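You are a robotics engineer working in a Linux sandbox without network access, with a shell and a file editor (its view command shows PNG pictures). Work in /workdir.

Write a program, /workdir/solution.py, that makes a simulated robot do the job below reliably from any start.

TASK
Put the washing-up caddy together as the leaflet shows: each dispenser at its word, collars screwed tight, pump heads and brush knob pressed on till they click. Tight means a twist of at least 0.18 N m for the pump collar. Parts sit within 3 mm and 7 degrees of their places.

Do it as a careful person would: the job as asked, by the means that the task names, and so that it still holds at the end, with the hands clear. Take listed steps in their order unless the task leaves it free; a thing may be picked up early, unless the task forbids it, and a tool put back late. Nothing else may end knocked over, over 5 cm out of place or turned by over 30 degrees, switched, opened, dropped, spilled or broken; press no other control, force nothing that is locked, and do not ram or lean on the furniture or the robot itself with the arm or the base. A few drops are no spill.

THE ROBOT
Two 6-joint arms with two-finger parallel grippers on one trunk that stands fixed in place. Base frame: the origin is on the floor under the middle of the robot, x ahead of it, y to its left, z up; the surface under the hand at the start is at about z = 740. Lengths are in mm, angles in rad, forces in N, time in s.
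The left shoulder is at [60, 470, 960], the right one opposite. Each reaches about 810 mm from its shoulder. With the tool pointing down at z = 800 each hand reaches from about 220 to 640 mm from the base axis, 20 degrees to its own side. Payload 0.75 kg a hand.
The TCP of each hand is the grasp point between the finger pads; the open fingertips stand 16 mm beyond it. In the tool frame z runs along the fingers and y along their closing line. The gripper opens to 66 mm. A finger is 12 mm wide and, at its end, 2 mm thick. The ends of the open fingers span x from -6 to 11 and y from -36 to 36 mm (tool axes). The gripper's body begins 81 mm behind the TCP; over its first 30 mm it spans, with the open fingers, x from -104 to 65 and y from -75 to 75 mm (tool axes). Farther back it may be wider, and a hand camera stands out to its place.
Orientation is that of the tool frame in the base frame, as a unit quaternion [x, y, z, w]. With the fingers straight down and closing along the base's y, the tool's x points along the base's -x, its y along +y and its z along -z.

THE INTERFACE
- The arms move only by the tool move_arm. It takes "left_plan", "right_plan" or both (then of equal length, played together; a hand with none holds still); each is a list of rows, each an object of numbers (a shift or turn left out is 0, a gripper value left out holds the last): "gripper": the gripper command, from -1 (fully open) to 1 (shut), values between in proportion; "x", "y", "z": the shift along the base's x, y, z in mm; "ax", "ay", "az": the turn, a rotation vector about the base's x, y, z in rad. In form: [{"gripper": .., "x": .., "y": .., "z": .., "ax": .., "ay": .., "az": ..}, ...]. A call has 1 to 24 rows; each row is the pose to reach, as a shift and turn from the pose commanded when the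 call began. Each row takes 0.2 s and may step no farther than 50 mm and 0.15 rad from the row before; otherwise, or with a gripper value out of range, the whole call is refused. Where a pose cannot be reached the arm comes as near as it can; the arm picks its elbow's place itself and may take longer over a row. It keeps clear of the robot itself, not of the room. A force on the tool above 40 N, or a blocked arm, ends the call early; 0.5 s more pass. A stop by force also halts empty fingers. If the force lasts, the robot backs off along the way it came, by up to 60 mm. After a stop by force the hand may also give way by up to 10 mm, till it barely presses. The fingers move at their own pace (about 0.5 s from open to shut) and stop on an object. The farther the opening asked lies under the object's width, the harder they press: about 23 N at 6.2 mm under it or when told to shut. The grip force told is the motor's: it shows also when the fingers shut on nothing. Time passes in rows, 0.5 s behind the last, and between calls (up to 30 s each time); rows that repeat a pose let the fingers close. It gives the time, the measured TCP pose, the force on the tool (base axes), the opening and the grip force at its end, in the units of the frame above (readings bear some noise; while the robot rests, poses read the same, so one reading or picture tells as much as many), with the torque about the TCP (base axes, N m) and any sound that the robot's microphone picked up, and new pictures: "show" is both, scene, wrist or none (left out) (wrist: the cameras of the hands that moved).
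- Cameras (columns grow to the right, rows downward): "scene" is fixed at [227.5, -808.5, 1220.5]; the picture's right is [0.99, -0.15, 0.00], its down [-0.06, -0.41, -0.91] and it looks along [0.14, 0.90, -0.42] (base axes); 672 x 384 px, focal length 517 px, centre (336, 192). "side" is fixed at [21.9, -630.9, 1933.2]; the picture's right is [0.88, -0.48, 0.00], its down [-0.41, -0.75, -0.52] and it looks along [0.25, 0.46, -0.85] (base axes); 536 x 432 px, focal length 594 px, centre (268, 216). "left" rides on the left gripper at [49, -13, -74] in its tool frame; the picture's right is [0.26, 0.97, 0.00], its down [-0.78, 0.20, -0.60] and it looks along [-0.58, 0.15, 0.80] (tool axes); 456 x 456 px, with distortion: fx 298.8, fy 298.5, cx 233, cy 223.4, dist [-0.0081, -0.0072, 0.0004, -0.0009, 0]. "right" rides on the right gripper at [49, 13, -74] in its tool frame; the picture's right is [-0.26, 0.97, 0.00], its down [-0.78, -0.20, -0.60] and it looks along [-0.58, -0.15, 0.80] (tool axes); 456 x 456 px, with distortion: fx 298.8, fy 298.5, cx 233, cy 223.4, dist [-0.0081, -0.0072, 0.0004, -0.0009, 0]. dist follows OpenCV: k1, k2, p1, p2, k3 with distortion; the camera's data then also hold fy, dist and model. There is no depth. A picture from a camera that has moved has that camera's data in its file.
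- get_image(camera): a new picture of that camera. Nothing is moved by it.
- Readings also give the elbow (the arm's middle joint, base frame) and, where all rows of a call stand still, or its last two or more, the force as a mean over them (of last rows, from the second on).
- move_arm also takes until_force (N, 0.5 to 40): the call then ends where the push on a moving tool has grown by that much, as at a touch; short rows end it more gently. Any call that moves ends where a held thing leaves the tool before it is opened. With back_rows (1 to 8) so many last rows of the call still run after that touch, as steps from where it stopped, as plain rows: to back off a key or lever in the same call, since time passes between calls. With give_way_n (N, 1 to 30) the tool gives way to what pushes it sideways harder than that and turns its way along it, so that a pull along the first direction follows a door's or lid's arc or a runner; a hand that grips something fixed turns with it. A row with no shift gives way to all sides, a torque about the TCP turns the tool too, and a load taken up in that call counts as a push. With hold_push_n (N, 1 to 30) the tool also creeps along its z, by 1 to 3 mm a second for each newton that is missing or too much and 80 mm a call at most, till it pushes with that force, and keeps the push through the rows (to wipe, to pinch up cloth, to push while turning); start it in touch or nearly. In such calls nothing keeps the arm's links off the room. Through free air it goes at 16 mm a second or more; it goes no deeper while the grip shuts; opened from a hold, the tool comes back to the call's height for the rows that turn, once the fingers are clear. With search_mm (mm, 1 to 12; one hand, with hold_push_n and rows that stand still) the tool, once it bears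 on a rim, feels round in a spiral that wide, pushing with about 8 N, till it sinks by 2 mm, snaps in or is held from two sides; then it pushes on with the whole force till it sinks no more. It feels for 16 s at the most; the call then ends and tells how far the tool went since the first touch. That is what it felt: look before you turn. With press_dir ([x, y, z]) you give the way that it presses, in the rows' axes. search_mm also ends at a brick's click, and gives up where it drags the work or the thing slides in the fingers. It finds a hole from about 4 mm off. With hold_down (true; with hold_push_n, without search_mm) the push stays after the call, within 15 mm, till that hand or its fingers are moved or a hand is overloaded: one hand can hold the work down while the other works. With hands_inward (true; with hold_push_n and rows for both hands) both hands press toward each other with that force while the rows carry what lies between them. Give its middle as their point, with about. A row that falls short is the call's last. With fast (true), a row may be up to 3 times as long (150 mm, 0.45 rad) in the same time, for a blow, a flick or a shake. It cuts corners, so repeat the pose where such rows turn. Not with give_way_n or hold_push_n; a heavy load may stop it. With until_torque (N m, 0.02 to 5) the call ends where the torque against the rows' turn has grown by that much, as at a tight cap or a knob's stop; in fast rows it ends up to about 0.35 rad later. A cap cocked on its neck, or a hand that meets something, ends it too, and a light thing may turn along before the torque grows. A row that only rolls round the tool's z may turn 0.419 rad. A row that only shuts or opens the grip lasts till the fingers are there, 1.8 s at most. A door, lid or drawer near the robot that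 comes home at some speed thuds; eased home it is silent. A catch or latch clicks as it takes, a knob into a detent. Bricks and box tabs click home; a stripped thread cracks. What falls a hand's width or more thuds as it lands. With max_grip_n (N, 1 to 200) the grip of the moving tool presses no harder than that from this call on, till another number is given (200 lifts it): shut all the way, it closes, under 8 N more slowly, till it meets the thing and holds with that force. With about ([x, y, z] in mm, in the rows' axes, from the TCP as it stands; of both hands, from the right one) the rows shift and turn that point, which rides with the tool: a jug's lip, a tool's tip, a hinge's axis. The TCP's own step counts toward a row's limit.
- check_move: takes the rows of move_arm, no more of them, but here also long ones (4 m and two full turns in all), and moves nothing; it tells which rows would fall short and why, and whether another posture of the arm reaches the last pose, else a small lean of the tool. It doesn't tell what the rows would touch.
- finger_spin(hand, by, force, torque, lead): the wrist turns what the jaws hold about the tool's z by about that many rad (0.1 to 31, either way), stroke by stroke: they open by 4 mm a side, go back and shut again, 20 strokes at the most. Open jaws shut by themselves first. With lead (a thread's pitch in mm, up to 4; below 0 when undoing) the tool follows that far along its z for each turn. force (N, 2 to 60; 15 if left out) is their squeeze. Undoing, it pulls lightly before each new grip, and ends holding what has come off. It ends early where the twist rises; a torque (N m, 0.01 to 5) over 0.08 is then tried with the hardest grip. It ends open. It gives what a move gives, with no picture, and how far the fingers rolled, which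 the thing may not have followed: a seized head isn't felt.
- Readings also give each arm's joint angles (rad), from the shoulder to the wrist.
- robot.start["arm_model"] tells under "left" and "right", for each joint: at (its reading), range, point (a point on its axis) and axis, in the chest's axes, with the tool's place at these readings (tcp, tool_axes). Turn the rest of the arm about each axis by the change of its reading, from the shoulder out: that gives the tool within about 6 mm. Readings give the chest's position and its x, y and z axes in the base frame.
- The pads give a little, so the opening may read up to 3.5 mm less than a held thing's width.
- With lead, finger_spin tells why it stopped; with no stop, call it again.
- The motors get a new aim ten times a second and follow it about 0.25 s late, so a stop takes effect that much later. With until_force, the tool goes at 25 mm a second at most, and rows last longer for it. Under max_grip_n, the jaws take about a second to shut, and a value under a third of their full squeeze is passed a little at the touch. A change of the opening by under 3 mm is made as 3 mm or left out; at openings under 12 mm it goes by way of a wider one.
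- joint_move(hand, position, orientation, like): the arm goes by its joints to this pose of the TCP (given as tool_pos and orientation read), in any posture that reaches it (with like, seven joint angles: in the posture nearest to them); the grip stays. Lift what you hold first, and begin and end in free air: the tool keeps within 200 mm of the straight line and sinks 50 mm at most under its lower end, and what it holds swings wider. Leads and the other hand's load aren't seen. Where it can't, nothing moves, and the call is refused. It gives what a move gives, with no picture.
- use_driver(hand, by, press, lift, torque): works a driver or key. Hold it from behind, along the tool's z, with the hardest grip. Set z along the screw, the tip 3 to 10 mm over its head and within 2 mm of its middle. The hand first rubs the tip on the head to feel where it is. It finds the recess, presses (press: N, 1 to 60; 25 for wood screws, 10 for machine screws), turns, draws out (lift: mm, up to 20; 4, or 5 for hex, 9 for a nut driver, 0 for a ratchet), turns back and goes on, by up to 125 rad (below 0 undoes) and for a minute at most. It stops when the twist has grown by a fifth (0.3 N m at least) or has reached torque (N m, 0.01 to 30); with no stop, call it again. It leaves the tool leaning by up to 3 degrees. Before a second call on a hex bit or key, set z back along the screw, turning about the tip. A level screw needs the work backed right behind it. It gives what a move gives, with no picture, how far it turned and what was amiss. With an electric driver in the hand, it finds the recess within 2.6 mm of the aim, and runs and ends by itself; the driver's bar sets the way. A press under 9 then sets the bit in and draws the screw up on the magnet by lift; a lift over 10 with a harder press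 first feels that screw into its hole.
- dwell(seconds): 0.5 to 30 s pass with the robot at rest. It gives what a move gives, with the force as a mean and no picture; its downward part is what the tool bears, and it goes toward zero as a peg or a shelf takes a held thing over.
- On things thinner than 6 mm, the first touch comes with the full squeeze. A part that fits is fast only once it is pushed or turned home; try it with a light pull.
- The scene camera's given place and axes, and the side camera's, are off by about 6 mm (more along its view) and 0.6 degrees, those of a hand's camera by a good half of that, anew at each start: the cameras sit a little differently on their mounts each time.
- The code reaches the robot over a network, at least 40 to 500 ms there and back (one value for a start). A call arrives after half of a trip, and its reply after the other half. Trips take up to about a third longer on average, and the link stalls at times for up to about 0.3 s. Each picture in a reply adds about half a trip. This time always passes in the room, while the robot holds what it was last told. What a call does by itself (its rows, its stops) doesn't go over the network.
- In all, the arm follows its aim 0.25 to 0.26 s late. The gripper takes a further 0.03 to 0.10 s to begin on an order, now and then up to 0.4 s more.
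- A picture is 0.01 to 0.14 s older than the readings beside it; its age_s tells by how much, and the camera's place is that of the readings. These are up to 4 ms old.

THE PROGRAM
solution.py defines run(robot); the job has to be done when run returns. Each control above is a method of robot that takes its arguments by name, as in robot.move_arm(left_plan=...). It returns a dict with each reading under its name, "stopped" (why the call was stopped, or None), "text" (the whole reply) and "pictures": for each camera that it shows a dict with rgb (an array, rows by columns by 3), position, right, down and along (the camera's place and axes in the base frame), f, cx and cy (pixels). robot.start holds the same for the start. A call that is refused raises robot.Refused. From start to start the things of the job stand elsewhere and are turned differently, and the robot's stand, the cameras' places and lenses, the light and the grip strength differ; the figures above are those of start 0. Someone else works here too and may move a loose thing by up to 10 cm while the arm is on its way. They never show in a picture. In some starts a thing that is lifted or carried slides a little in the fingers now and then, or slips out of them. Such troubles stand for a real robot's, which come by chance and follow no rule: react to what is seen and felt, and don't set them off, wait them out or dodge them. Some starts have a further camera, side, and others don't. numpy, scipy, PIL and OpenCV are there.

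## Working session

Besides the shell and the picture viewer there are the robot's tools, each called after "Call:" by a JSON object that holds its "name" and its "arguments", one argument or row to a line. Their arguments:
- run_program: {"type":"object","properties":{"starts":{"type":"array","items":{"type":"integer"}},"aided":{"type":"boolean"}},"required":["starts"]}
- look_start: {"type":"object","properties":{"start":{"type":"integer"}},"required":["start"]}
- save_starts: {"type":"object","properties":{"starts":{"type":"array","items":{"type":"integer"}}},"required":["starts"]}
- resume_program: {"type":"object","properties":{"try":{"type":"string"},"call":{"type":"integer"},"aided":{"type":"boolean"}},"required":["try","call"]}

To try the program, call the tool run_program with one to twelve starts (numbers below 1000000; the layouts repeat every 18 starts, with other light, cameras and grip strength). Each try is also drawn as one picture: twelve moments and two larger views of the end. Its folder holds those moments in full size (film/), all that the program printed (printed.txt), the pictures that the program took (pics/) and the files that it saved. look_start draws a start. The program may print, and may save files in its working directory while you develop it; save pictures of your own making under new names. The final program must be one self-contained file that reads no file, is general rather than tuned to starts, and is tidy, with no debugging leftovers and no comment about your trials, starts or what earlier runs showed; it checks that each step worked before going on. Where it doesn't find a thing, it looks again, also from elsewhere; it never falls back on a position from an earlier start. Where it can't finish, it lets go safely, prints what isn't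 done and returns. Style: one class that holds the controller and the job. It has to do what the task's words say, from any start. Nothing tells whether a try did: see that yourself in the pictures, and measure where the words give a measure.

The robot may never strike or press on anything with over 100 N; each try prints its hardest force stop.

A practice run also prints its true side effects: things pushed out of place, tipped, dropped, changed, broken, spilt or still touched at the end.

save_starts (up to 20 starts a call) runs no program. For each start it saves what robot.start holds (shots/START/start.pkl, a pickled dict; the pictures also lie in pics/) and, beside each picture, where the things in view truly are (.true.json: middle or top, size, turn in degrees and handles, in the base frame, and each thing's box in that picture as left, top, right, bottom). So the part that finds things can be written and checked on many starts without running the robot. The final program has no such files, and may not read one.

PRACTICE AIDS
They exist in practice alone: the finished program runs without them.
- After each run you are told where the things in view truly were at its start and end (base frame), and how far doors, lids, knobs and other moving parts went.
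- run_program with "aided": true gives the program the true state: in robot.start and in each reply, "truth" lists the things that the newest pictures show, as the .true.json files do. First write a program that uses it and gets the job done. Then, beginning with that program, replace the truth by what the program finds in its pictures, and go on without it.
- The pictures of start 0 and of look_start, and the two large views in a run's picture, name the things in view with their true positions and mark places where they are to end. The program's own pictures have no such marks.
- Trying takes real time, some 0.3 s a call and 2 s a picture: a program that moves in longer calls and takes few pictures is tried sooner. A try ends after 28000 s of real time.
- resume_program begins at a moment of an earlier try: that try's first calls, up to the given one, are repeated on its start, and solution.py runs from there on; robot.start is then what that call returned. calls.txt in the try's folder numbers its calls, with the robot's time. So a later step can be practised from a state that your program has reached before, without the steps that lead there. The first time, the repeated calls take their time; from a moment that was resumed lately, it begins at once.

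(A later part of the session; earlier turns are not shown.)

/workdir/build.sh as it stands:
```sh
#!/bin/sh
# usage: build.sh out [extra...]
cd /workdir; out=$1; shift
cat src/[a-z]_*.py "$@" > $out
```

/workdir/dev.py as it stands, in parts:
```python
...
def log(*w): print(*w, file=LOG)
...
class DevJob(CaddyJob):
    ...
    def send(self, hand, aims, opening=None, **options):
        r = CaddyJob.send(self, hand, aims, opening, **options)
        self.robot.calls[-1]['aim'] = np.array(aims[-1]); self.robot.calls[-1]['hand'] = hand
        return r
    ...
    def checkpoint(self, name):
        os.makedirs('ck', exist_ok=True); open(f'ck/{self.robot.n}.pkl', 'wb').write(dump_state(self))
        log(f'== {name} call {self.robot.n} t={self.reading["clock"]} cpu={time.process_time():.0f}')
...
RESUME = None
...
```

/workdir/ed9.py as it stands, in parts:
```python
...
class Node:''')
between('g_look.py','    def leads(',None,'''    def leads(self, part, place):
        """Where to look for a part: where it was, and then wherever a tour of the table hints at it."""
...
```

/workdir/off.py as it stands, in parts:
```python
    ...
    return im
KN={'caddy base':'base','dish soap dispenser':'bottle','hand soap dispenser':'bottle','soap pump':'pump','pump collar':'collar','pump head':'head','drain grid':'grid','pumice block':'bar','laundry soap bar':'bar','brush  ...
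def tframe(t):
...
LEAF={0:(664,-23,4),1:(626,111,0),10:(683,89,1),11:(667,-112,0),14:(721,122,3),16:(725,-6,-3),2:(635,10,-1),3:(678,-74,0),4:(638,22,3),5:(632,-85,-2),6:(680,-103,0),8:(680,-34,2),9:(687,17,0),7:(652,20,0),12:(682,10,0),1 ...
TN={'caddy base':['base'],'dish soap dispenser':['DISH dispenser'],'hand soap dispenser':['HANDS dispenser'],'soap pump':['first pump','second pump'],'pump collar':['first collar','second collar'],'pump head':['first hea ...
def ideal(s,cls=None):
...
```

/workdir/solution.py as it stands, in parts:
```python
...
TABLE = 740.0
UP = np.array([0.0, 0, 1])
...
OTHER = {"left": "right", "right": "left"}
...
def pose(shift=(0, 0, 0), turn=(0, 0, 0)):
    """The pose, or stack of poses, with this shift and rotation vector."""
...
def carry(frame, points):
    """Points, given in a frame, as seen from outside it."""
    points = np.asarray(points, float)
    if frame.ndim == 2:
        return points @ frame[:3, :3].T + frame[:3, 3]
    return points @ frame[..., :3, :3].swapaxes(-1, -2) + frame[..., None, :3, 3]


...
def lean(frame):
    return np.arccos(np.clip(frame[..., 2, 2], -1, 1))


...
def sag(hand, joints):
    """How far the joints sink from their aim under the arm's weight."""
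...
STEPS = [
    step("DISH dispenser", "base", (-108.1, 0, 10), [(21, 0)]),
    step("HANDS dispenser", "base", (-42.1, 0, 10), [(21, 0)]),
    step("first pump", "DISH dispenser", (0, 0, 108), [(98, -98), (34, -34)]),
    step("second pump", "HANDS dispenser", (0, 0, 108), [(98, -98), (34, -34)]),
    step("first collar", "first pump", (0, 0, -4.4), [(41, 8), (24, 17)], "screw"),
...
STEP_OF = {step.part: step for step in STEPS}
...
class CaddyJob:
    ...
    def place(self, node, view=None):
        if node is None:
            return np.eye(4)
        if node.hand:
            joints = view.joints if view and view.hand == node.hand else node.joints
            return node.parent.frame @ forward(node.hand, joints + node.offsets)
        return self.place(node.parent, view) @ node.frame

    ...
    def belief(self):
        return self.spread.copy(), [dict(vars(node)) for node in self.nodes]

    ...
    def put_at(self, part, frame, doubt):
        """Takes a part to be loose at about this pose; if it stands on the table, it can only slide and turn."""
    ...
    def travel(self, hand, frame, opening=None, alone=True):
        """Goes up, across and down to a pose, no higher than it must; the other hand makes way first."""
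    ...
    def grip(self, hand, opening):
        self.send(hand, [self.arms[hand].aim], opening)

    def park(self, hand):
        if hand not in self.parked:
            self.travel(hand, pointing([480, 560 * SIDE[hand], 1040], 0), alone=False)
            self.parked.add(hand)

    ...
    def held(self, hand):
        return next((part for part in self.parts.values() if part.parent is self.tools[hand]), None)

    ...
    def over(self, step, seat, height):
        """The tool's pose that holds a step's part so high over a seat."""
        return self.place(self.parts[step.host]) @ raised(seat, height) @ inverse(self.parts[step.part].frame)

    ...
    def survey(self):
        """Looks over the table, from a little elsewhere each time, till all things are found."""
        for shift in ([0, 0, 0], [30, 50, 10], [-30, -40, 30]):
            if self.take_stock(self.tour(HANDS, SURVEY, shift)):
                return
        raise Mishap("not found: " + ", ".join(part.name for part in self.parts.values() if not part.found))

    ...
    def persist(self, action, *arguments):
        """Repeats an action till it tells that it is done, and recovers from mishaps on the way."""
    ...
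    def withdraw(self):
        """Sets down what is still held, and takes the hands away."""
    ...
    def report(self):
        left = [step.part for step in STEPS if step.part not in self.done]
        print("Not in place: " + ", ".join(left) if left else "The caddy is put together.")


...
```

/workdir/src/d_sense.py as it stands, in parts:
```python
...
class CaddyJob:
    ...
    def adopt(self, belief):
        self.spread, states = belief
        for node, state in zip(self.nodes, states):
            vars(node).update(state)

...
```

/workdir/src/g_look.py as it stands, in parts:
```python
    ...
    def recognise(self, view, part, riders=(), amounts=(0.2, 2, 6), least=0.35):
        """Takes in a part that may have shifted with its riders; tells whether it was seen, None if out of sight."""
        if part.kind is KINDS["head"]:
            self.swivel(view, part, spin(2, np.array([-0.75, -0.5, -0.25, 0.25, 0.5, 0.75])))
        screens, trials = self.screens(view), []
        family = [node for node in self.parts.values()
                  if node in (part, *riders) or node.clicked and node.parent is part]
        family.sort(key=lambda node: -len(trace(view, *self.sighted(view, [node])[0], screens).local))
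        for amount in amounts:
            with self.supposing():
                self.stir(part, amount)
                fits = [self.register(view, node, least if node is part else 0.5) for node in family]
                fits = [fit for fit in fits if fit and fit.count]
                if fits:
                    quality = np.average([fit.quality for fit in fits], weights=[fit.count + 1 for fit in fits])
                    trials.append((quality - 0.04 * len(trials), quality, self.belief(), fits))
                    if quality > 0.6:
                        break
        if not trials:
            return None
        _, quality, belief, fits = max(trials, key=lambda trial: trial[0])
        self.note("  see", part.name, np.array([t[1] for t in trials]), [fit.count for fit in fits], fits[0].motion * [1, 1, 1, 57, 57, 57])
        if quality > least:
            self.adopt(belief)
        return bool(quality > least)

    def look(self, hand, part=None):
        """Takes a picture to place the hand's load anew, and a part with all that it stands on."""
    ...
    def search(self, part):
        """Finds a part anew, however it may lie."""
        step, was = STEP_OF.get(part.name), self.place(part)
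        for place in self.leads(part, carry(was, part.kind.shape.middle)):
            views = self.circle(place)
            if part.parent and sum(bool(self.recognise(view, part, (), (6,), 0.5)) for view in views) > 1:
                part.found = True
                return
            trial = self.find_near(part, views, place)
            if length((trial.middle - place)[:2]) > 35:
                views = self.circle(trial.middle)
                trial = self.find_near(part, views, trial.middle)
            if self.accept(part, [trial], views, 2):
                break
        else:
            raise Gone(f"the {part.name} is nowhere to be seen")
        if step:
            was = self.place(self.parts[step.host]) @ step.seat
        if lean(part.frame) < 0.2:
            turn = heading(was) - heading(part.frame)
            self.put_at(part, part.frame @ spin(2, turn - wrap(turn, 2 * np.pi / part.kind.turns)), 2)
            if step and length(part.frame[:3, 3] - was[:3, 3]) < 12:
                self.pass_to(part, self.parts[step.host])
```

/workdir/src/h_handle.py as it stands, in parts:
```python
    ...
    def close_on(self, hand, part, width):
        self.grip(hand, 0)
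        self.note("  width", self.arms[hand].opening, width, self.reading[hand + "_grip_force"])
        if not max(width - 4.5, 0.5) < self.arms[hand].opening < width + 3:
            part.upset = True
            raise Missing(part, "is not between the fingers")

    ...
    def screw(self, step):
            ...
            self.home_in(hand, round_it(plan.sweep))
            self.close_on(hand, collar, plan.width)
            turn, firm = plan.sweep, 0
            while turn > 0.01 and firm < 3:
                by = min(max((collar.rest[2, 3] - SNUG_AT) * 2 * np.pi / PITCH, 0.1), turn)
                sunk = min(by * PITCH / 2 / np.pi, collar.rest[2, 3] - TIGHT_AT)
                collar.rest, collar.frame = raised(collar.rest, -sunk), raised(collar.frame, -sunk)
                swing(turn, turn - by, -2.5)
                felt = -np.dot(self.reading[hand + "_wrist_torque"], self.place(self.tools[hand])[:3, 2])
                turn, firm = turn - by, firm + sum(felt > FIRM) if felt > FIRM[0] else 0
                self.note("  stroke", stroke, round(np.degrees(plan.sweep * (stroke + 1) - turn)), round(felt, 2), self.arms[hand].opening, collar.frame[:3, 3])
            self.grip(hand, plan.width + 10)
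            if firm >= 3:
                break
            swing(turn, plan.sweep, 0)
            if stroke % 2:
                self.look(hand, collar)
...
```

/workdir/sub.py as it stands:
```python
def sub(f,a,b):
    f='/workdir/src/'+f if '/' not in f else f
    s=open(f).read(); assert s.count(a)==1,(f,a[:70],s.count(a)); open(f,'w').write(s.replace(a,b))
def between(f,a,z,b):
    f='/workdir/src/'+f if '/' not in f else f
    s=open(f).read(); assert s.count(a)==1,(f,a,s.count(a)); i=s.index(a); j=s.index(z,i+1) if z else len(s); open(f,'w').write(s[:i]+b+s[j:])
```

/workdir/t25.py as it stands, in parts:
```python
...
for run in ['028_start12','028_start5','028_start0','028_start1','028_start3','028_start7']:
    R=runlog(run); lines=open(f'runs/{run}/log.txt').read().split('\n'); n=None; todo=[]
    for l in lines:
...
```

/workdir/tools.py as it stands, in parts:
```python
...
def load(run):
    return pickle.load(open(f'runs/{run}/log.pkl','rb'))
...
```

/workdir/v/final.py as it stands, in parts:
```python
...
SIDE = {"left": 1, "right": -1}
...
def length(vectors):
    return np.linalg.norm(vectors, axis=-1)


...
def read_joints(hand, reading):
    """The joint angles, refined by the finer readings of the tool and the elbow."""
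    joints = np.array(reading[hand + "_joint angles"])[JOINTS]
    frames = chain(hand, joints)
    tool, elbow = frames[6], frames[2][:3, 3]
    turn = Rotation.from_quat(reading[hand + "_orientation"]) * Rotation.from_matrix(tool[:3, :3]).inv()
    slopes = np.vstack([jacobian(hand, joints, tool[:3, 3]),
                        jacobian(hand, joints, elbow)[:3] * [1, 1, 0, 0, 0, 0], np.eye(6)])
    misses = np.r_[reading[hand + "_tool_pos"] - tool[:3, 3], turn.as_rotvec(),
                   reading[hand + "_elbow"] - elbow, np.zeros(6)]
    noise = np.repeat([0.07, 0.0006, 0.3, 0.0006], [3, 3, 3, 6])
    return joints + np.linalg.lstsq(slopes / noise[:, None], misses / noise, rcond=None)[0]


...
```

```bash
cd /workdir && export OMP_NUM_THREADS=1 OPENBLAS_NUM_THREADS=1 && cat > t35.py <<'E'
from off import *
import re
for f in sorted(glob.glob(f'runs/{sys.argv[1]}/log.pkl')):
    run=f.split('/')[1]; L=pickle.load(open(f,'rb')); txt=open(f'runs/{run}/log.txt').read()
    R={r['n']:r for r in L}
    for nm in ('first collar','second collar'):
        m=re.search(rf'== {nm} call (\d+)',txt)
        if not m: continue
        n=int(m[1]); hand=R[n]['hand']
        ks=[k for k in range(n-60,n) if R[k].get('hand')==hand and R[k][hand+'_grip_force']>10 and 'follow' in R[k]]
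        tz=lambda k:-np.dot(R[k][hand+'_wrist_torque'],Rotation.from_quat(R[k][hand+'_orientation']).as_matrix()[:,2])
        lag=lambda k:(R[k]['aim'][5]-read_joints(hand,R[k])[5])*10*(-SIDE[hand])*-1
        b=[(t['centre'][:2],t['yaw']) for k in range(n-90,n+3) if k in R for t in R[k].get('truth') or [] if t['name']=='caddy base']
        print(run[4:],nm[0],hand[0],'T',np.array([tz(k) for k in ks[-5:]]),'lag',np.array([lag(k) for k in ks[-8:]]),'Fz',np.array([R[k][hand+'_force'][2] for k in ks[-4:]]).round(),'g',R[ks[-1]][hand+'_grip_force'],'base',np.subtract(b[-1][0],b[0][0]),b[-1][1]-b[0][1])
E
python t35.py '03[23]_*'
```

```text
start36 f l T [0.05 0.04 0.18 0.23 0.36] lag [-0.15 -0.07 -0.12 -0.13 -0.15 -0.16 -0.28 -0.39] Fz [0. 3. 1. 2.] g 29.2 base [0. 0.] 0.0
start36 s l T [0.09 0.11 0.14 0.29 0.36] lag [-0.18 -0.19 -0.19 -0.17 -0.21 -0.29 -0.43 -0.46] Fz [2. 4. 1. 2.] g 28.9 base [0. 0.] 0.0
start37 f l T [0.01 0.   0.07 0.24 0.33] lag [-0.12 -0.04 -0.01 -0.03 -0.01 -0.18 -0.25 -0.43] Fz [10.  5.  8.  3.] g 29.0 base [0. 0.] 0.0
start37 s l T [0.05 0.05 0.16 0.32 0.34] lag [-0.16 -0.1  -0.08 -0.12 -0.1  -0.2  -0.31 -0.44] Fz [2. 8. 3. 8.] g 29.2 base [0. 0.] 0.0
start38 f l T [0.05 0.09 0.15 0.3  0.4 ] lag [-0.21 -0.06 -0.16 -0.16 -0.17 -0.31 -0.39 -0.49] Fz [3. 2. 3. 3.] g 33.0 base [0. 0.] 1.0
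start38 s l T [0.09 0.04 0.1  0.21 0.34] lag [-0.08 -0.07 -0.07 -0.09 -0.1  -0.14 -0.26 -0.37] Fz [ 2.  7.  1. 11.] g 33.4 base [0. 0.] 0.0
start39 f l T [0.02 0.06 0.14 0.22 0.33] lag [-0.04 -0.07 -0.05 -0.03 -0.22 -0.28 -0.44 -0.5 ] Fz [ 0. -0.  0. -1.] g 26.9 base [0. 0.] 0.0
start39 s r T [-0.01  0.09  0.21  0.27  0.43] lag [-0.2  -0.11 -0.09 -0.13 -0.25 -0.3  -0.44 -0.53] Fz [3. 3. 2. 2.] g 27.1 base [0. 0.] 0.0
start40 f l T [0.03 0.1  0.21 0.27 0.46] lag [-0.18 -0.21 -0.11 -0.19 -0.21 -0.35 -0.34 -0.46] Fz [2. 3. 3. 4.] g 25.3 base [0. 0.] 0.0
start40 s r T [0.12 0.1  0.22 0.2  0.29] lag [-0.08 -0.1  -0.13 -0.28 -0.29 -0.42 -0.39 -0.46] Fz [ 2. -1.  1.  1.] g 26.2 base [0. 0.] 0.0
start41 f r T [0.11 0.1  0.16 0.23 0.31] lag [-0.11 -0.08 -0.04 -0.14 -0.13 -0.19 -0.28 -0.42] Fz [10.  4. 10.  9.] g 33.1 base [0. 0.] 0.0
start41 s r T [0.07 0.09 0.15 0.25 0.33] lag [-0.11 -0.13 -0.07 -0.11 -0.17 -0.27 -0.4  -0.52] Fz [2. 4. 4. 3.] g 33.1 base [0. 0.] 0.0
start42 f l T [0.04 0.14 0.22 0.27 0.26] lag [-0.08 -0.22 -0.16 -0.22 -0.2  -0.43 -0.4  -0.41] Fz [3. 3. 2. 3.] g 22.7 base [0. 0.] 0.0
start42 s r T [0.13 0.   0.08 0.19 0.31] lag [-0.18 -0.18 -0.19 -0.1  -0.06 -0.16 -0.34 -0.36] Fz [1. 2. 1. 3.] g 22.4 base [0. 0.] 0.0
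start43 f l T [0.05 0.07 0.11 0.23 0.34] lag [-0.12 -0.09 -0.08 -0.06 -0.12 -0.15 -0.25 -0.33] Fz [ 8.  3. -1.  2.] g 30.0 base [0. 0.] 0.0
start43 s l T [-0.    0.02  0.08  0.21  0.31] lag [-0.18 -0.26 -0.19 -0.15 -0.22 -0.25 -0.33 -0.54] Fz [10.  3.  4.  3.] g 29.6 base [0. 0.] 0.0
start44 f l T [0.03 0.03 0.16 0.22 0.37] lag [-0.1  -0.11 -0.11 -0.07 -0.05 -0.14 -0.28 -0.4 ] Fz [2. 5. 2. 0.] g 32.8 base [ 0. -1.] 0.0
start44 s l T [0.01 0.07 0.15 0.31 0.35] lag [-0.03 -0.07 -0.14 -0.12 -0.17 -0.24 -0.42 -0.41] Fz [2. 4. 2. 2.] g 33.1 base [0. 0.] 0.0
start45 f l T [-0.01  0.03  0.12  0.23  0.36] lag [-0.1  -0.06 -0.08 -0.05 -0.1  -0.16 -0.2  -0.36] Fz [2. 4. 3. 3.] g 33.5 base [0. 0.] 0.0
start45 s l T [0.05 0.06 0.14 0.25 0.37] lag [-0.15 -0.1  -0.1  -0.13 -0.2  -0.29 -0.32 -0.52] Fz [4. 2. 0. 3.] g 32.8 base [1. 0.] 0.0
start46 f r T [0.08 0.07 0.18 0.26 0.44] lag [-0.09 -0.12 -0.08 -0.11 -0.09 -0.21 -0.35 -0.55] Fz [4. 2. 3. 6.] g 24.2 base [0. 0.] 1.0
start46 s r T [0.11 0.18 0.23 0.23 0.35] lag [-0.14 -0.07 -0.04 -0.17 -0.26 -0.33 -0.26 -0.42] Fz [ 2.  2.  1. -0.] g 24.0 base [0. 0.] -1.0
start47 f l T [0.23 0.15 0.26 0.27 0.37] lag [-0.18 -0.2  -0.22 -0.34 -0.31 -0.4  -0.54 -0.45] Fz [0. 0. 2. 4.] g 28.9 base [0. 0.] 0.0
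start47 s r T [0.16 0.17 0.15 0.3  0.38] lag [-0.19 -0.15 -0.25 -0.29 -0.38 -0.26 -0.44 -0.5 ] Fz [ 2.  2.  1. -0.] g 27.9 base [0. 0.] 0.0
start48 f r T [0.08 0.13 0.29 0.22 0.34] lag [-0.11 -0.11 -0.09 -0.11 -0.22 -0.36 -0.21 -0.35] Fz [0. 4. 5. 2.] g 30.6 base [0. 0.] 0.0
start48 s r T [0.04 0.11 0.17 0.22 0.35] lag [-0.06 -0.04 -0.08 -0.17 -0.26 -0.26 -0.39 -0.53] Fz [2. 1. 3. 9.] g 32.7 base [0. 0.] 0.0
start49 f l T [0.06 0.11 0.23 0.27 0.34] lag [-0.16 -0.13 -0.11 -0.12 -0.18 -0.28 -0.28 -0.39] Fz [8. 4. 3. 2.] g 25.7 base [0. 0.] 0.0
start49 s l T [0.03 0.21 0.16 0.24 0.34] lag [-0.13 -0.08 -0.   -0.11 -0.25 -0.3  -0.45 -0.53] Fz [ 2.  2. -1.  2.] g 24.9 base [0. 0.] 0.0
start50 f l T [0.01 0.05 0.18 0.3  0.39] lag [-0.13 -0.16 -0.11 -0.14 -0.13 -0.31 -0.43 -0.5 ] Fz [ 3.  0. 12. 11.] g 33.3 base [0. 0.] 0.0
start50 s l T [0.07 0.1  0.15 0.22 0.35] lag [-0.22 -0.21 -0.15 -0.17 -0.16 -0.26 -0.33 -0.41] Fz [2. 2. 3. 3.] g 33.3 base [0. 0.] 0.0
start51 f l T [0.02 0.03 0.12 0.2  0.37] lag [-0.02 -0.08 -0.04 -0.08 -0.05 -0.12 -0.23 -0.4 ] Fz [ 0.  8. -0.  3.] g 26.1 base [0. 0.] 0.0
start51 s l T [0.04 0.07 0.15 0.3  0.34] lag [-0.11 -0.14 -0.11 -0.21 -0.25 -0.29 -0.46 -0.4 ] Fz [3. 2. 2. 2.] g 25.6 base [0. 0.] 0.0
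start52 f l T [0.1  0.14 0.19 0.29 0.31] lag [-0.1  -0.14 -0.2  -0.14 -0.27 -0.34 -0.29 -0.3 ] Fz [2. 2. 3. 2.] g 31.0 base [0. 0.] 0.0
start52 s r T [0.2  0.14 0.23 0.28 0.27] lag [-0.41 -0.45 -0.45 -0.31 -0.19 -0.31 -0.29 -0.27] Fz [3. 2. 1. 2.] g 31.8 base [-3. -1.] -2.0
start53 f l T [0.05 0.04 0.13 0.36 0.38] lag [-0.04 -0.1  -0.08 -0.07 -0.16 -0.21 -0.36 -0.37] Fz [ 2. 11.  8.  6.] g 26.8 base [0. 0.] 0.0
start53 s l T [0.08 0.08 0.14 0.26 0.35] lag [-0.09 -0.1  -0.07 -0.09 -0.13 -0.16 -0.23 -0.42] Fz [10.  6.  2.  4.] g 26.9 base [0. 0.] 0.0
start54 f l T [0.08 0.1  0.17 0.3  0.38] lag [-0.15 -0.16 -0.13 -0.08 -0.23 -0.26 -0.36 -0.47] Fz [1. 3. 1. 2.] g 33.0 base [0. 0.] 0.0
start54 s l T [0.03 0.06 0.19 0.22 0.31] lag [-0.16 -0.15 -0.05 -0.04 -0.14 -0.22 -0.28 -0.42] Fz [2. 1. 2. 2.] g 32.8 base [0. 0.] 0.0
start55 f l T [ 0.02 -0.02  0.15  0.21  0.33] lag [-0.13 -0.08 -0.04 -0.09 -0.05 -0.14 -0.21 -0.41] Fz [8. 4. 5. 4.] g 32.8 base [0. 0.] 0.0
start55 s l T [0.11 0.16 0.14 0.34 0.34] lag [-0.13 -0.07 -0.12 -0.14 -0.15 -0.22 -0.39 -0.42] Fz [3. 8. 5. 7.] g 33.0 base [0. 0.] 0.0
start56 f l T [0.09 0.17 0.28 0.22 0.31] lag [-0.06 -0.13 -0.17 -0.18 -0.25 -0.47 -0.35 -0.47] Fz [2. 2. 2. 2.] g 25.1 base [0. 0.] 0.0
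start56 s l T [0.09 0.11 0.19 0.34 0.21] lag [-0.07 -0.11 -0.05 -0.09 -0.16 -0.25 -0.37 -0.35] Fz [1. 1. 1. 3.] g 24.5 base [0. 0.] 0.0
start57 f l T [0.22 0.22 0.14 0.22 0.33] lag [-0.12 -0.15 -0.32 -0.35 -0.37 -0.26 -0.4  -0.45] Fz [ 2. -1. -0. -2.] g 33.5 base [-1.  0.] 0.0
start57 s r T [0.03 0.17 0.26 0.27 0.24] lag [-0.18 -0.22 -0.19 -0.3  -0.31 -0.44 -0.36 -0.3 ] Fz [3. 2. 4. 2.] g 32.9 base [0. 0.] 0.0
start58 f l T [0.03 0.07 0.14 0.24 0.36] lag [-0.21 -0.19 -0.27 -0.18 -0.22 -0.3  -0.36 -0.53] Fz [4. 4. 3. 3.] g 27.4 base [0. 0.] -1.0
start58 s r T [0.04 0.12 0.09 0.2  0.37] lag [-0.1  -0.13 -0.13 -0.08 -0.27 -0.21 -0.42 -0.5 ] Fz [1. 1. 8. 2.] g 28.3 base [0. 0.] 0.0
start59 f r T [0.02 0.12 0.16 0.23 0.36] lag [-0.07 -0.11 -0.09 -0.07 -0.18 -0.23 -0.3  -0.46] Fz [6. 8. 2. 7.] g 28.6 base [0. 0.] 0.0
start59 s r T [0.06 0.04 0.08 0.29 0.37] lag [-0.04 -0.05 -0.07 -0.1  -0.06 -0.17 -0.31 -0.45] Fz [10.  0.  7.  4.] g 29.0 base [0. 0.] 0.0
```

```bash
cd /workdir && export OMP_NUM_THREADS=1 OPENBLAS_NUM_THREADS=1 && cat > t36.py <<'E'
from off import *
import re
rows=[]
for f in sorted(glob.glob(f'runs/{sys.argv[1]}/log.pkl')):
    run=f.split('/')[1]; L=pickle.load(open(f,'rb')); txt=open(f'runs/{run}/log.txt').read()
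    R={r['n']:r for r in L}
    prev=int(re.search(r'== second pump call (\d+)',txt)[1])
    for nm,bn in (('first collar','dish soap dispenser'),('second collar','hand soap dispenser')):
        m=re.search(rf'== {nm} call (\d+)',txt)
        if not m: continue
        n=int(m[1]); hand=R[n]['hand']; seq=[]; B=None
        for k in range(prev,n+1):
            T=R[k].get('truth') or []
            B=next((t for t in T if t['name']==bn),B)
            for t in T:
                if B and t['name']=='pump collar' and length(np.subtract(t['centre'][:2],B['centre'][:2]))<6 and t['centre'][2]<863: seq.append((k,t['centre'][2],t['yaw']-B['yaw']))
        prev=n
        ks=[k for k in range(n-60,n) if R[k].get('hand')==hand and R[k][hand+'_grip_force']>10 and 'follow' in R[k]]
        tz=lambda k:-np.dot(R[k][hand+'_wrist_torque'],Rotation.from_quat(R[k][hand+'_orientation']).as_matrix()[:,2])
        top=[s for s in seq if s[1]>=861]
        rows.append((int((top[-1][2]-seq[-1][2])%360+720),run[4:],nm[0],np.array([tz(k) for k in ks[-4:]]),[s[1] for s in seq[:4]]))
for r in sorted(rows,key=lambda r:r[0]): print(*r)
E
python t36.py '03[23]_*'
```

```text
734 start42 s [0.   0.08 0.19 0.31] [862.0, 862.0, 862.0, 862.0]
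735 start45 s [0.06 0.14 0.25 0.37] [862.0, 862.0, 862.0, 862.0]
735 start46 s [0.18 0.23 0.23 0.35] [862.0, 862.0, 862.0, 862.0]
735 start48 s [0.11 0.17 0.22 0.35] [862.0, 862.0, 862.0, 862.0]
735 start49 s [0.21 0.16 0.24 0.34] [862.0, 862.0, 862.0, 862.0]
735 start54 s [0.06 0.19 0.22 0.31] [862.0, 862.0, 862.0, 862.0]
736 start36 s [0.11 0.14 0.29 0.36] [862.0, 862.0, 862.0, 862.0]
737 start39 f [0.06 0.14 0.22 0.33] [862.0, 862.0, 862.0, 862.0]
738 start40 s [0.1  0.22 0.2  0.29] [862.0, 862.0, 862.0, 862.0]
738 start57 f [0.22 0.14 0.22 0.33] [862.0, 862.0, 862.0, 862.0]
738 start58 s [0.12 0.09 0.2  0.37] [862.0, 862.0, 862.0, 862.0]
740 start52 s [0.14 0.23 0.28 0.27] [862.0, 862.0, 862.0, 862.0]
760 start43 f [0.07 0.11 0.23 0.34] [862.0, 862.0, 862.0, 862.0]
761 start48 f [0.13 0.29 0.22 0.34] [862.0, 862.0, 862.0, 862.0]
761 start53 s [0.08 0.14 0.26 0.35] [862.0, 862.0, 862.0, 862.0]
762 start37 f [0.   0.07 0.24 0.33] [862.0, 862.0, 862.0, 862.0]
762 start49 f [0.11 0.23 0.27 0.34] [862.0, 862.0, 862.0, 862.0]
762 start53 f [0.04 0.13 0.36 0.38] [862.0, 862.0, 862.0, 862.0]
762 start55 f [-0.02  0.15  0.21  0.33] [862.0, 862.0, 862.0, 862.0]
762 start56 s [0.11 0.19 0.34 0.21] [862.0, 862.0, 862.0, 862.0]
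762 start59 s [0.04 0.08 0.29 0.37] [862.0, 862.0, 862.0, 862.0]
763 start41 f [0.1  0.16 0.23 0.31] [862.0, 862.0, 862.0, 862.0]
763 start44 f [0.03 0.16 0.22 0.37] [862.0, 862.0, 862.0, 862.0]
763 start51 f [0.03 0.12 0.2  0.37] [862.0, 862.0, 862.0, 862.0]
764 start46 f [0.07 0.18 0.26 0.44] [862.0, 862.0, 862.0, 862.0]
764 start59 f [0.12 0.16 0.23 0.36] [862.0, 862.0, 862.0, 862.0]
765 start50 f [0.05 0.18 0.3  0.39] [862.0, 862.0, 862.0, 862.0]
765 start55 s [0.16 0.14 0.34 0.34] [862.0, 862.0, 862.0, 862.0]
766 start41 s [0.09 0.15 0.25 0.33] [862.0, 862.0, 862.0, 862.0]
777 start54 f [0.1  0.17 0.3  0.38] [862.0, 862.0, 862.0, 862.0]
792 start42 f [0.14 0.22 0.27 0.26] [862.0, 862.0, 862.0, 862.0]
793 start51 s [0.07 0.15 0.3  0.34] [862.0, 862.0, 862.0, 862.0]
794 start39 s [0.09 0.21 0.27 0.43] [862.0, 862.0, 862.0, 862.0]
796 start47 s [0.17 0.15 0.3  0.38] [862.0, 862.0, 862.0, 862.0]
916 start57 s [0.17 0.26 0.27 0.24] [862.0, 862.0, 862.0, 862.0]
973 start38 s [0.04 0.1  0.21 0.34] [862.0, 862.0, 862.0, 862.0]
1003 start45 f [0.03 0.12 0.23 0.36] [862.0, 862.0, 862.0, 862.0]
1004 start36 f [0.04 0.18 0.23 0.36] [862.0, 862.0, 862.0, 862.0]
1007 start47 f [0.15 0.26 0.27 0.37] [862.0, 862.0, 862.0, 862.0]
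1033 start43 s [0.02 0.08 0.21 0.31] [862.0, 862.0, 862.0, 862.0]
1033 start56 f [0.17 0.28 0.22 0.31] [862.0, 862.0, 862.0, 862.0]
1035 start44 s [0.07 0.15 0.31 0.35] [862.0, 862.0, 862.0, 862.0]
1037 start38 f [0.09 0.15 0.3  0.4 ] [862.0, 862.0, 862.0, 862.0]
1043 start37 s [0.05 0.16 0.32 0.34] [862.0, 862.0, 862.0, 862.0]
1064 start58 f [0.07 0.14 0.24 0.36] [862.0, 862.0, 862.0, 862.0]
1065 start52 f [0.14 0.19 0.29 0.31] [862.0, 862.0, 862.0, 862.0]
1066 start40 f [0.1  0.21 0.27 0.46] [862.0, 862.0, 862.0, 862.0]
1066 start50 s [0.1  0.15 0.22 0.35] [862.0, 862.0, 862.0, 862.0]
```

```bash
cd /workdir && export OMP_NUM_THREADS=1 OPENBLAS_NUM_THREADS=1 && python - <<'E'
s=open('t36.py').read()
s=s.replace("int((top[-1][2]-seq[-1][2])%360+720)","int((top[-4][2]-seq[-1][2])%360+720)").replace("[s[1] for s in seq[:4]]","[int(s[2]-top[-4][2]) for s in top[-9:]]")
open('t36.py','w').write(s)
E
python t36.py '03[23]_*'
```

```text
761 start43 f [0.07 0.11 0.23 0.34] [-211, -211, -211, 0, 0, 0, 0, 0, -1]
762 start37 f [0.   0.07 0.24 0.33] [-570, -570, -570, -570, -570, 0, 0, 0, 0]
762 start38 s [0.04 0.1  0.21 0.34] [-212, -212, -212, -211, 1, 0, 0, 0, -149]
762 start48 f [0.13 0.29 0.22 0.34] [149, 149, 149, 149, 148, 0, 0, 0, -1]
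762 start49 f [0.11 0.23 0.27 0.34] [-211, -211, -211, -211, -289, 0, 1, 1, 0]
762 start51 f [0.03 0.12 0.2  0.37] [149, 149, 149, 149, 149, 0, 0, 0, 1]
762 start53 f [0.04 0.13 0.36 0.38] [-211, -211, -211, -211, -211, 0, 1, 1, 0]
762 start53 s [0.08 0.14 0.26 0.35] [148, 148, 148, 148, 148, 0, -1, -1, -1]
762 start55 f [-0.02  0.15  0.21  0.33] [509, 509, 509, 509, 509, 0, 0, 0, 0]
762 start56 s [0.11 0.19 0.34 0.21] [-212, -212, -212, 0, 0, 0, 0, 0, 0]
763 start41 f [0.1  0.16 0.23 0.31] [149, 149, 149, 149, 149, 0, -1, -1, 0]
763 start44 f [0.03 0.16 0.22 0.37] [150, 150, 150, 0, 0, 0, 0, 0, 0]
763 start59 f [0.12 0.16 0.23 0.36] [-211, -211, -211, -211, -211, 0, 1, 1, 1]
763 start59 s [0.04 0.08 0.29 0.37] [149, 149, 149, 149, 149, 0, 0, 0, -1]
764 start37 s [0.05 0.16 0.32 0.34] [148, 148, 148, 148, 0, 0, 0, -1, 279]
764 start55 s [0.16 0.14 0.34 0.34] [149, 149, 149, 149, 149, 0, 1, 1, 1]
765 start46 f [0.07 0.18 0.26 0.44] [-211, -211, -211, -211, -291, 0, -1, -1, -1]
765 start50 f [0.05 0.18 0.3  0.39] [-211, -211, -211, -211, -211, 0, 0, 0, 0]
766 start41 s [0.09 0.15 0.25 0.33] [-212, -212, -212, -212, -212, 0, 0, 0, 0]
778 start36 f [0.04 0.18 0.23 0.36] [134, 134, 134, 134, 0, 0, 0, 0, -134]
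778 start54 f [0.1  0.17 0.3  0.38] [-226, -226, -226, -226, -226, 0, -1, -1, -1]
779 start45 f [0.03 0.12 0.23 0.36] [-227, -227, -227, -227, -1, 0, 0, -1, -136]
792 start42 f [0.14 0.22 0.27 0.26] [-240, -240, -240, -240, -240, 0, 0, 0, 0]
792 start56 f [0.17 0.28 0.22 0.31] [-241, -241, -241, -241, 0, 0, 0, 0, -119]
793 start43 s [0.02 0.08 0.21 0.31] [119, 119, 119, 118, -1, 0, 0, 0, -120]
793 start51 s [0.07 0.15 0.3  0.34] [120, 120, 120, 120, 120, 0, 0, 0, 0]
793 start57 s [0.17 0.26 0.27 0.24] [-242, -242, -241, 0, 0, 0, 0, 0, -237]
794 start39 s [0.09 0.21 0.27 0.43] [120, 120, 120, 120, 120, 0, 0, 0, 0]
795 start44 s [0.07 0.15 0.31 0.35] [-241, -241, -241, -241, 0, 0, 0, 0, -120]
796 start38 f [0.09 0.15 0.3  0.4 ] [-240, -240, -240, -240, 0, 0, 0, 0, -119]
796 start47 s [0.17 0.15 0.3  0.38] [118, 118, 118, 118, 118, 0, -1, -1, 0]
797 start40 s [0.1  0.22 0.2  0.29] [59, 59, 0, 0, 0, 0, 0, 301, 301]
798 start58 s [0.12 0.09 0.2  0.37] [61, 59, 0, 0, 0, 0, 0, -60, -60]
809 start58 f [0.07 0.14 0.24 0.36] [105, 105, 1, 0, 0, 0, 0, 0, 255]
810 start40 f [0.1  0.21 0.27 0.46] [104, 104, 104, 0, 0, 0, 0, 1, -104]
810 start50 s [0.1  0.15 0.22 0.35] [104, 104, 104, 104, 0, 0, 0, 0, -104]
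810 start52 f [0.14 0.19 0.29 0.31] [105, 105, 105, 1, 0, 0, 0, 255, 255]
823 start42 s [0.   0.08 0.19 0.31] [89, 0, 0, 0, 0, 0, 0, -89, -89]
824 start45 s [0.06 0.14 0.25 0.37] [90, 90, 90, 0, 0, 0, 0, -89, -89]
824 start48 s [0.11 0.17 0.22 0.35] [89, 89, 89, 0, 0, 0, 0, 271, 271]
825 start36 s [0.11 0.14 0.29 0.36] [90, 90, 90, 0, 0, 0, 0, 271, 271]
825 start46 s [0.18 0.23 0.23 0.35] [-272, -272, -272, -272, 0, 0, 0, -1, -90]
825 start49 s [0.21 0.16 0.24 0.34] [-271, -271, -271, -271, 0, 0, 0, 0, -90]
825 start54 s [0.06 0.19 0.22 0.31] [88, 88, 88, -1, 0, 0, 0, -89, -90]
826 start47 f [0.15 0.26 0.27 0.37] [-270, -270, 0, 0, 0, 0, -89, -89, -179]
827 start39 f [0.06 0.14 0.22 0.33] [89, 89, 88, 0, 0, 0, -1, 271, 270]
828 start57 f [0.22 0.14 0.22 0.33] [88, 88, 88, 0, 0, 0, 0, 270, 270]
829 start52 s [0.14 0.23 0.28 0.27] [89, 89, 89, 0, 0, 0, 1, 271, 271]
```

```bash
cd /workdir && sed -n 72,128p runs/033_start57/log.txt | grep -v "snap\|see base" | cut -c1-140; echo ------; sed -n 455,510p runs/033_start56/log.txt | cut -c1-140
```

```text
  see HANDS dispenser [0.8] [134] [ 0.02  0.29  0.29 -0.   -0.16  0.15]
  grasp miss [ 0.2   1.72 -0.01  0.12 -0.08 -0.35]
  width 22.7 24 32.9
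  see HANDS dispenser [0.83] [152] [ 0.64 -0.35  0.1  -0.21 -0.38 -0.31]
  easiest 0.7255093203999514
  see HANDS dispenser [0.78] [151] [-0.69  0.05  0.21 -0.05  0.17 -0.28]
  see HANDS dispenser [0.81] [151] [-0.27  0.09  0.1   0.02  0.04 -0.22]
  off [ 0.33  0.93  2.2  -0.11  0.19 -0.03]
  see HANDS dispenser [0.83] [150] [-0.14  0.07  0.05  0.02  0.01 -0.12]
  off [-0.21  0.4   0.55 -0.02 -0.02 -0.06]
  entered 0 [ 0.32 -1.42  1.19 -0.5  -0.25 -0.15]
  entered 0 [-2.77  1.92 -3.65  0.27  0.46  0.01]
  seated [ 0.24 -1.57  6.46 -0.88 -0.05  0.64]
  see HANDS dispenser [0.69] [150] [-0.35  0.81 -0.05  0.49  0.17 -0.69]
  seen [-0.21 -0.78  6.23 -0.38  0.1   0.1 ]
MISHAP the HANDS dispenser does not go down
  easiest 0.6977011927057593
  see HANDS dispenser [0.76] [146] [ 0.11 -0.22 -0.01 -0.07 -0.08 -0.5 ]
  see HANDS dispenser [0.76] [146] [-0.03 -0.    0.03  0.01 -0.02 -0.42]
  off [-0.61 -0.43  6.24 -0.49 -0.11 -0.47]
  see HANDS dispenser [0.78] [147] [-0.05  0.05  0.02  0.04 -0.   -0.34]
  off [ 1.26 -0.32  3.23  0.   -0.3  -0.37]
  see HANDS dispenser [0.81] [147] [-0.08  0.01 -0.    0.01  0.02 -0.23]
  off [-0.04  0.61 -0.67  0.13  0.09 -0.13]
  entered 0 [ 1.02 -0.45 -3.76  0.07  0.06  0.11]
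  seated [ 0.6  -0.91  0.41 -0.23 -0.12  0.27]
  see HANDS dispenser [0.81] [144] [-0.35  0.27  0.    0.16  0.18 -0.19]
  seen [ 0.4  -0.8   0.66 -0.06 -0.02  0.13]
  see HANDS dispenser [0.82] [136] [-0.16 -0.26  0.06 -0.14  0.08 -0.52]
  in place? HANDS dispenser [ 0.66  0.15  0.71 -0.11  0.02 -0.39]
== HANDS dispenser call 117 t=231.5 cpu=56
plan first pump right 1.4 tilt 35 slant [ 0. -0. -0.] spot None relay False
  see pump block [0.85] [11] [-0.91 -0.5   0.14 -0.04  0.06  0.26]
  see first pump [0.64] [81] [-0.37 -0.06 -0.03  0.19  0.79 -0.02]
------
  see second head [0.79] [74] [-0.05 -0.18  0.26  0.05  0.11  0.01]
plan second head left 0.7 tilt 5 slant [0. 0. 0.] spot None relay False
 snap 390 left
  see second head [0.82] [58] [-0.17  1.2  -0.46  0.03 -0.    0.37]
 snap 392 left
  see second head [0.77] [75] [ 0.12 -0.52 -0.69 -0.06 -0.01  0.05]
  grasp miss [-0.27  0.32 -3.36 -0.33 -0.16  0.14]
  width 20.1 21 24.8
 snap 396 left
  see second head [0.8] [83] [ 0.14 -1.5   0.4  -0.34  0.27  0.17]
  easiest 0.39364119283824717
 snap 399 left
  see second head [0.81] [83] [ 0.05 -0.12 -0.04 -0.24  0.02 -0.26]
  see base [0.58 0.58 0.58] [322, 86, 70, 62, 20] [-0.18  0.2   0.18 -0.03  0.03 -0.09]
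  see HANDS dispenser [0.71] [53] [ 0.05  0.25  0.48  0.02 -0.25 -0.45]
  see second pump [0.53 0.57 0.57] [54] [ 0.13 -0.16  0.07  0.24  0.4  -0.01]
 snap 401 left
  see second head [0.78] [84] [ 0.02 -0.02 -0.02 -0.06  0.02 -0.1 ]
  see base [0.62] [342, 91, 88, 47, 26] [ 0.09 -0.29 -0.11  0.01 -0.02  0.09]
  see HANDS dispenser [0.58 0.8 ] [58] [ 0.26  0.63  2.07  0.09 -0.39 -0.98]
  see second pump [0.33 0.34 0.31] [11] [-0.15  0.43  0.05 -0.28  0.01  0.01]
MISHAP the second pump is not where it was
 snap 406 right
 snap 408 right
 snap 411 right
 snap 413 right
 snap 415 right
  see second pump [0.47] [39] [ 0.04 -0.51 -0.63 -0.37  0.25  0.  ]
  see second pump [0.51] [43] [-0.02 -0.45 -0.46  0.3   0.51 -0.  ]
  see second pump [0.55] [41] [-0.78 -0.93 -0.71  0.16  0.27  0.01]
  see second pump [0.43] [43] [ 0.81 -1.53 -0.28  1.77  1.36 -0.02]
  see second pump [0.6] [41] [-0.79 -0.2  -0.55 -0.05  0.03  0.01]
  easiest 0.4254429653445826
 snap 419 left
  see second head [0.78] [84] [-0.01  0.05  0.06 -0.07  0.04 -0.06]
  see base [0.54 0.53 0.54] [337, 87, 72, 58, 24] [ 0.18  0.26  0.05 -0.13  0.07 -0.23]
  see HANDS dispenser [0.75] [53] [ 0.14 -0.06  0.35 -0.06 -0.38 -0.07]
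  see second pump [0.53 0.46 0.58] [36] [ 0.28 -0.02 -0.02  0.24  0.47 -0.  ]
 snap 421 left
  see second head [0.8] [84] [ 0.02 -0.04 -0.02 -0.01  0.01 -0.07]
  see base [0.62] [336, 91, 84, 54, 25] [-0.08 -0.21  0.08 -0.03  0.    0.15]
  see HANDS dispenser [0.7] [58] [ 0.06  0.19  0.4  -0.04 -0.11 -0.18]
  see second pump [0.53 0.54 0.53] [13] [-0.13  0.09 -0.01 -0.04  0.14  0.  ]
  off [1.52 0.68 1.31 0.11 0.14 0.16]
  entered 0 [ 0.75 -0.2  -2.94  0.56  0.32  0.27]
  entered 0 [ 0.78 -0.34 -4.02  0.57  0.31  0.28]
  seated [ 0.55 -1.85  5.91 -0.46  0.6   0.41]
  press False [10.8 -4.3  6.3]
  press False [ 9.3 -3.3  7.3]
  press False [-0.8  1.3  6.5]
  press False [-2.1  1.8  7. ]
  press False [ 1.9 -0.7 12.6]
  press False [ 0.3  0.2 12.6]
  !! 433 move_arm None ['heard: snap']
  press True [-2.2  0.9 12.5]
 snap 437 left
```

```bash
cd /workdir && python - <<'E'
from sub import *
sub('g_look.py','''        if quality > least:
            self.adopt(belief)
        return bool(quality > least)
''','''        if quality > least:
            self.adopt(belief)
            return True
        return False if sum(fit.count for fit in fits) > 22 else None
''')
sub('g_look.py','(6,), 0.5)) for view','(6,), 0.45)) for view')
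E
cat x6.py res.py; for s in 1 4 6 9; do echo $s; grep "^==\|GAVE\|DROP" runs/031_start$s/log.txt | cut -c1-60 | tail -3; done
```

```text
SEED = None
class DevJob(DevJob):
    def screw(self, step):
        pass
    def insert(self, hand, step, seat):
        part = self.parts[step.part]
        if step.part in self.memo['drop'] and step is STEP_OF[step.part]:
            self.memo['drop'].remove(step.part)
            rnd = np.random.default_rng(self.memo['seed'] + len(self.memo['drop']))
            here, goal = self.place(self.tools[hand]), self.over(step, seat, step.mouths[0][0] + 30)
            for _ in range(200):
                if rnd.uniform() < 0.35:
                    f = pose(np.r_[rnd.normal(0, 12, 2), rnd.uniform(0, 30)]) @ goal @ spin(1, rnd.normal(0, 0.2))
                else:
                    w = rnd.uniform(0, 0.8)
                    f = here.copy(); f[:3, 3] = here[:3, 3] * (1 - w) + goal[:3, 3] * w + [0, 0, rnd.uniform(40, 120)]
                    f = f @ spin(1, rnd.uniform(-1.2, 1.2)) @ spin(0, rnd.normal(0, 0.3))
                q = self.postures(hand, f)
                if not np.isnan(q).any() and self.clearance(*self.hand_points(hand, q, 66, part), part) > 18: break
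            self.travel(hand, f)
            log('DROP', step.part, self.place(part)[:3, 3], 'lean', np.degrees(lean(self.place(part))))
            try:
                self.send(hand, [self.arms[hand].aim] * 4, 66)
            finally:
                self.grip(hand, 0)
        return CaddyJob.insert(self, hand, step, seat)
    def search(self, part):
        self.checkpoint('search ' + part.name)
        CaddyJob.search(self, part)
        f = self.place(part)
        T = [t for r in self.robot.calls[-8:] for t in r.get('truth') or [] if length(t['centre'] - carry(f, part.kind.shape.middle)) < 30]
        log('FOUND', part.name, carry(f, part.kind.shape.middle), 'lean', round(np.degrees(lean(f))), 'parent', part.parent and getattr(part.parent, 'name', 'tool'), {(t['name'], *t['centre'], t['tilt']) for t in T})
def experiment(J):
    if not RESUME:
        seed = int(abs(J.reading['left_tool_pos'][0] * 10 + J.reading['right_tool_pos'][1] * 1000))
        J.memo = dict(seed=seed, drop=[s.part for s in STEPS[seed % 3::3]])
        J.survey(); J.checkpoint('survey')
        J.persist(J.make_room); J.checkpoint('room')
    for step in STEPS:
        if step.part not in J.done and step.host in J.done | {'base'} and J.memo['drop'] + [p for p in J.parts.values() if not p.found or J.fallen(p) or J.holder(p)]:
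            try:
                J.persist(J.advance, step); J.checkpoint(step.part)
            except Mishap as m:
                print('Gave up:', m); log('GAVE UP', m)
                J.withdraw()
                p = J.parts[step.part]
                if not p.found: J.put_at(p, pose([900, 900, TABLE]), 1)
    J.withdraw()
# usage: python res.py extra.py RUN:CALL ...  -> solution.py that resumes at any of these
import sys,os,pickle,zlib,base64,glob
out={}
for a in sys.argv[2:]:
    run,call=a.split(':')
    f=[p for d in('ck','st') for p in glob.glob(f'runs/{run}/{d}/{call}.pkl')][0]
    s=run.split('start')[1]
    first=next(L for L in (pickle.load(open(p,'rb'))[0] for p in sorted(glob.glob(f'runs/*_start{s}/log.pkl'),reverse=True)) if L['clock']<0.5)
    first={k:v for k,v in first.items() if k!='truth'}
    first['pictures']={c:{k:v for k,v in p.items() if k!='rgb'} for c,p in first['pictures'].items()}
    clock=[r for r in pickle.load(open(f'runs/{run}/log.pkl','rb')) if r['n']==int(call)][0]['clock']
    out[round(clock,1)]=(base64.b64encode(open(f,'rb').read()),base64.b64encode(zlib.compress(pickle.dumps(first))))
open('_resume.py','w').write(f"RESUME = {out!r}\n")
os.system(f'./build.sh solution.py dev.py _resume.py xc.py {sys.argv[1]}')
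1
== search knob call 749 t=1809.6 cpu=2773
== search knob call 800 t=1970.6 cpu=3686
GAVE UP the knob is nowhere to be seen
4
DROP dish [ 470.85 -164.81  897.53] lean 50.686851063576746
== search dish call 586 t=1291.8 cpu=288
== dish call 621 t=1387.7 cpu=320
6
== search DISH dispenser call 53 t=126.8 cpu=50
== search DISH dispenser call 102 t=272.8 cpu=1517
== search DISH dispenser call 152 t=424.6 cpu=3185
9
== dish call 760 t=1698.9 cpu=915
== brush call 781 t=1730.7 cpu=918
== knob call 810 t=1774.2 cpu=921
```

```bash
cd /workdir && cat > x7.py <<'E'

class DevJob(DevJob):
    armed = None
    def screw(self, step):
        pass
    def insert(self, hand, step, seat):
        if step.part in self.memo['drop'] and step is STEP_OF[step.part]:
            self.memo['drop'].remove(step.part)
            rnd = np.random.default_rng(self.memo['seed'] + len(self.memo['drop']))
            # count the rows of the way first
            rows, keep, aim = [], self.belief(), self.arms[hand].aim
            self.park(OTHER[hand]); keep = self.belief()
            def fake(h, aims, opening=None, **o):
                rows.extend(aims); a = self.arms[h]; a.aim = aims[-1]; a.joints = aims[-1] + sag(h, aims[-1])
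            self.send = fake
            try: self.travel(hand, self.over(step, seat, step.mouths[0][0] + 30))
            finally: del self.send; self.adopt(keep)
            k = int(rnd.integers(2, len(rows) - 1))
            for chunk in np.array_split(np.array(rows[:k]), k // 22 + 1): self.send(hand, chunk)
            log('DROP', step.part, self.place(self.parts[step.part])[:3, 3], 'row', k, 'of', len(rows))
            try:
                self.send(hand, rows[k:k + 4], self.held(hand).width + 4)
            finally:
                self.grip(hand, 0)
        return CaddyJob.insert(self, hand, step, seat)
    def search(self, part):
        self.checkpoint('search ' + part.name)
        CaddyJob.search(self, part)
        f = self.place(part)
        T = [t for r in self.robot.calls[-8:] for t in r.get('truth') or [] if length(t['centre'] - carry(f, part.kind.shape.middle)) < 30]
        log('FOUND', part.name, carry(f, part.kind.shape.middle), 'lean', round(np.degrees(lean(f))), 'parent', part.parent and getattr(part.parent, 'name', 'tool'), {(t['name'], *t['centre'], t['tilt']) for t in T})
def experiment(J):
    if not RESUME:
        seed = int(abs(J.reading['left_tool_pos'][0] * 10 + J.reading['right_tool_pos'][1] * 1000))
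        J.memo = dict(seed=seed, drop=['DISH dispenser', 'HANDS dispenser', 'pumice', 'soap', 'dish', 'brush'] + ['grid'] * (seed % 3 == 0))
        J.survey(); J.checkpoint('survey')
        J.persist(J.make_room); J.checkpoint('room')
    for step in STEPS:
        if step.part not in J.done and step.host in J.done | {'base'}:
            try:
                J.persist(J.advance, step); J.checkpoint(step.part)
            except Mishap as m:
                print('Gave up:', m); log('GAVE UP', m)
                J.withdraw()
                p = J.parts[step.part]
                if not p.found: J.put_at(p, pose([900, 900, TABLE]), 1)
    J.withdraw(); J.report()
E
./build.sh solution.py dev.py xc.py x7.py && python -m py_compile solution.py
```

```text
(no output)
```

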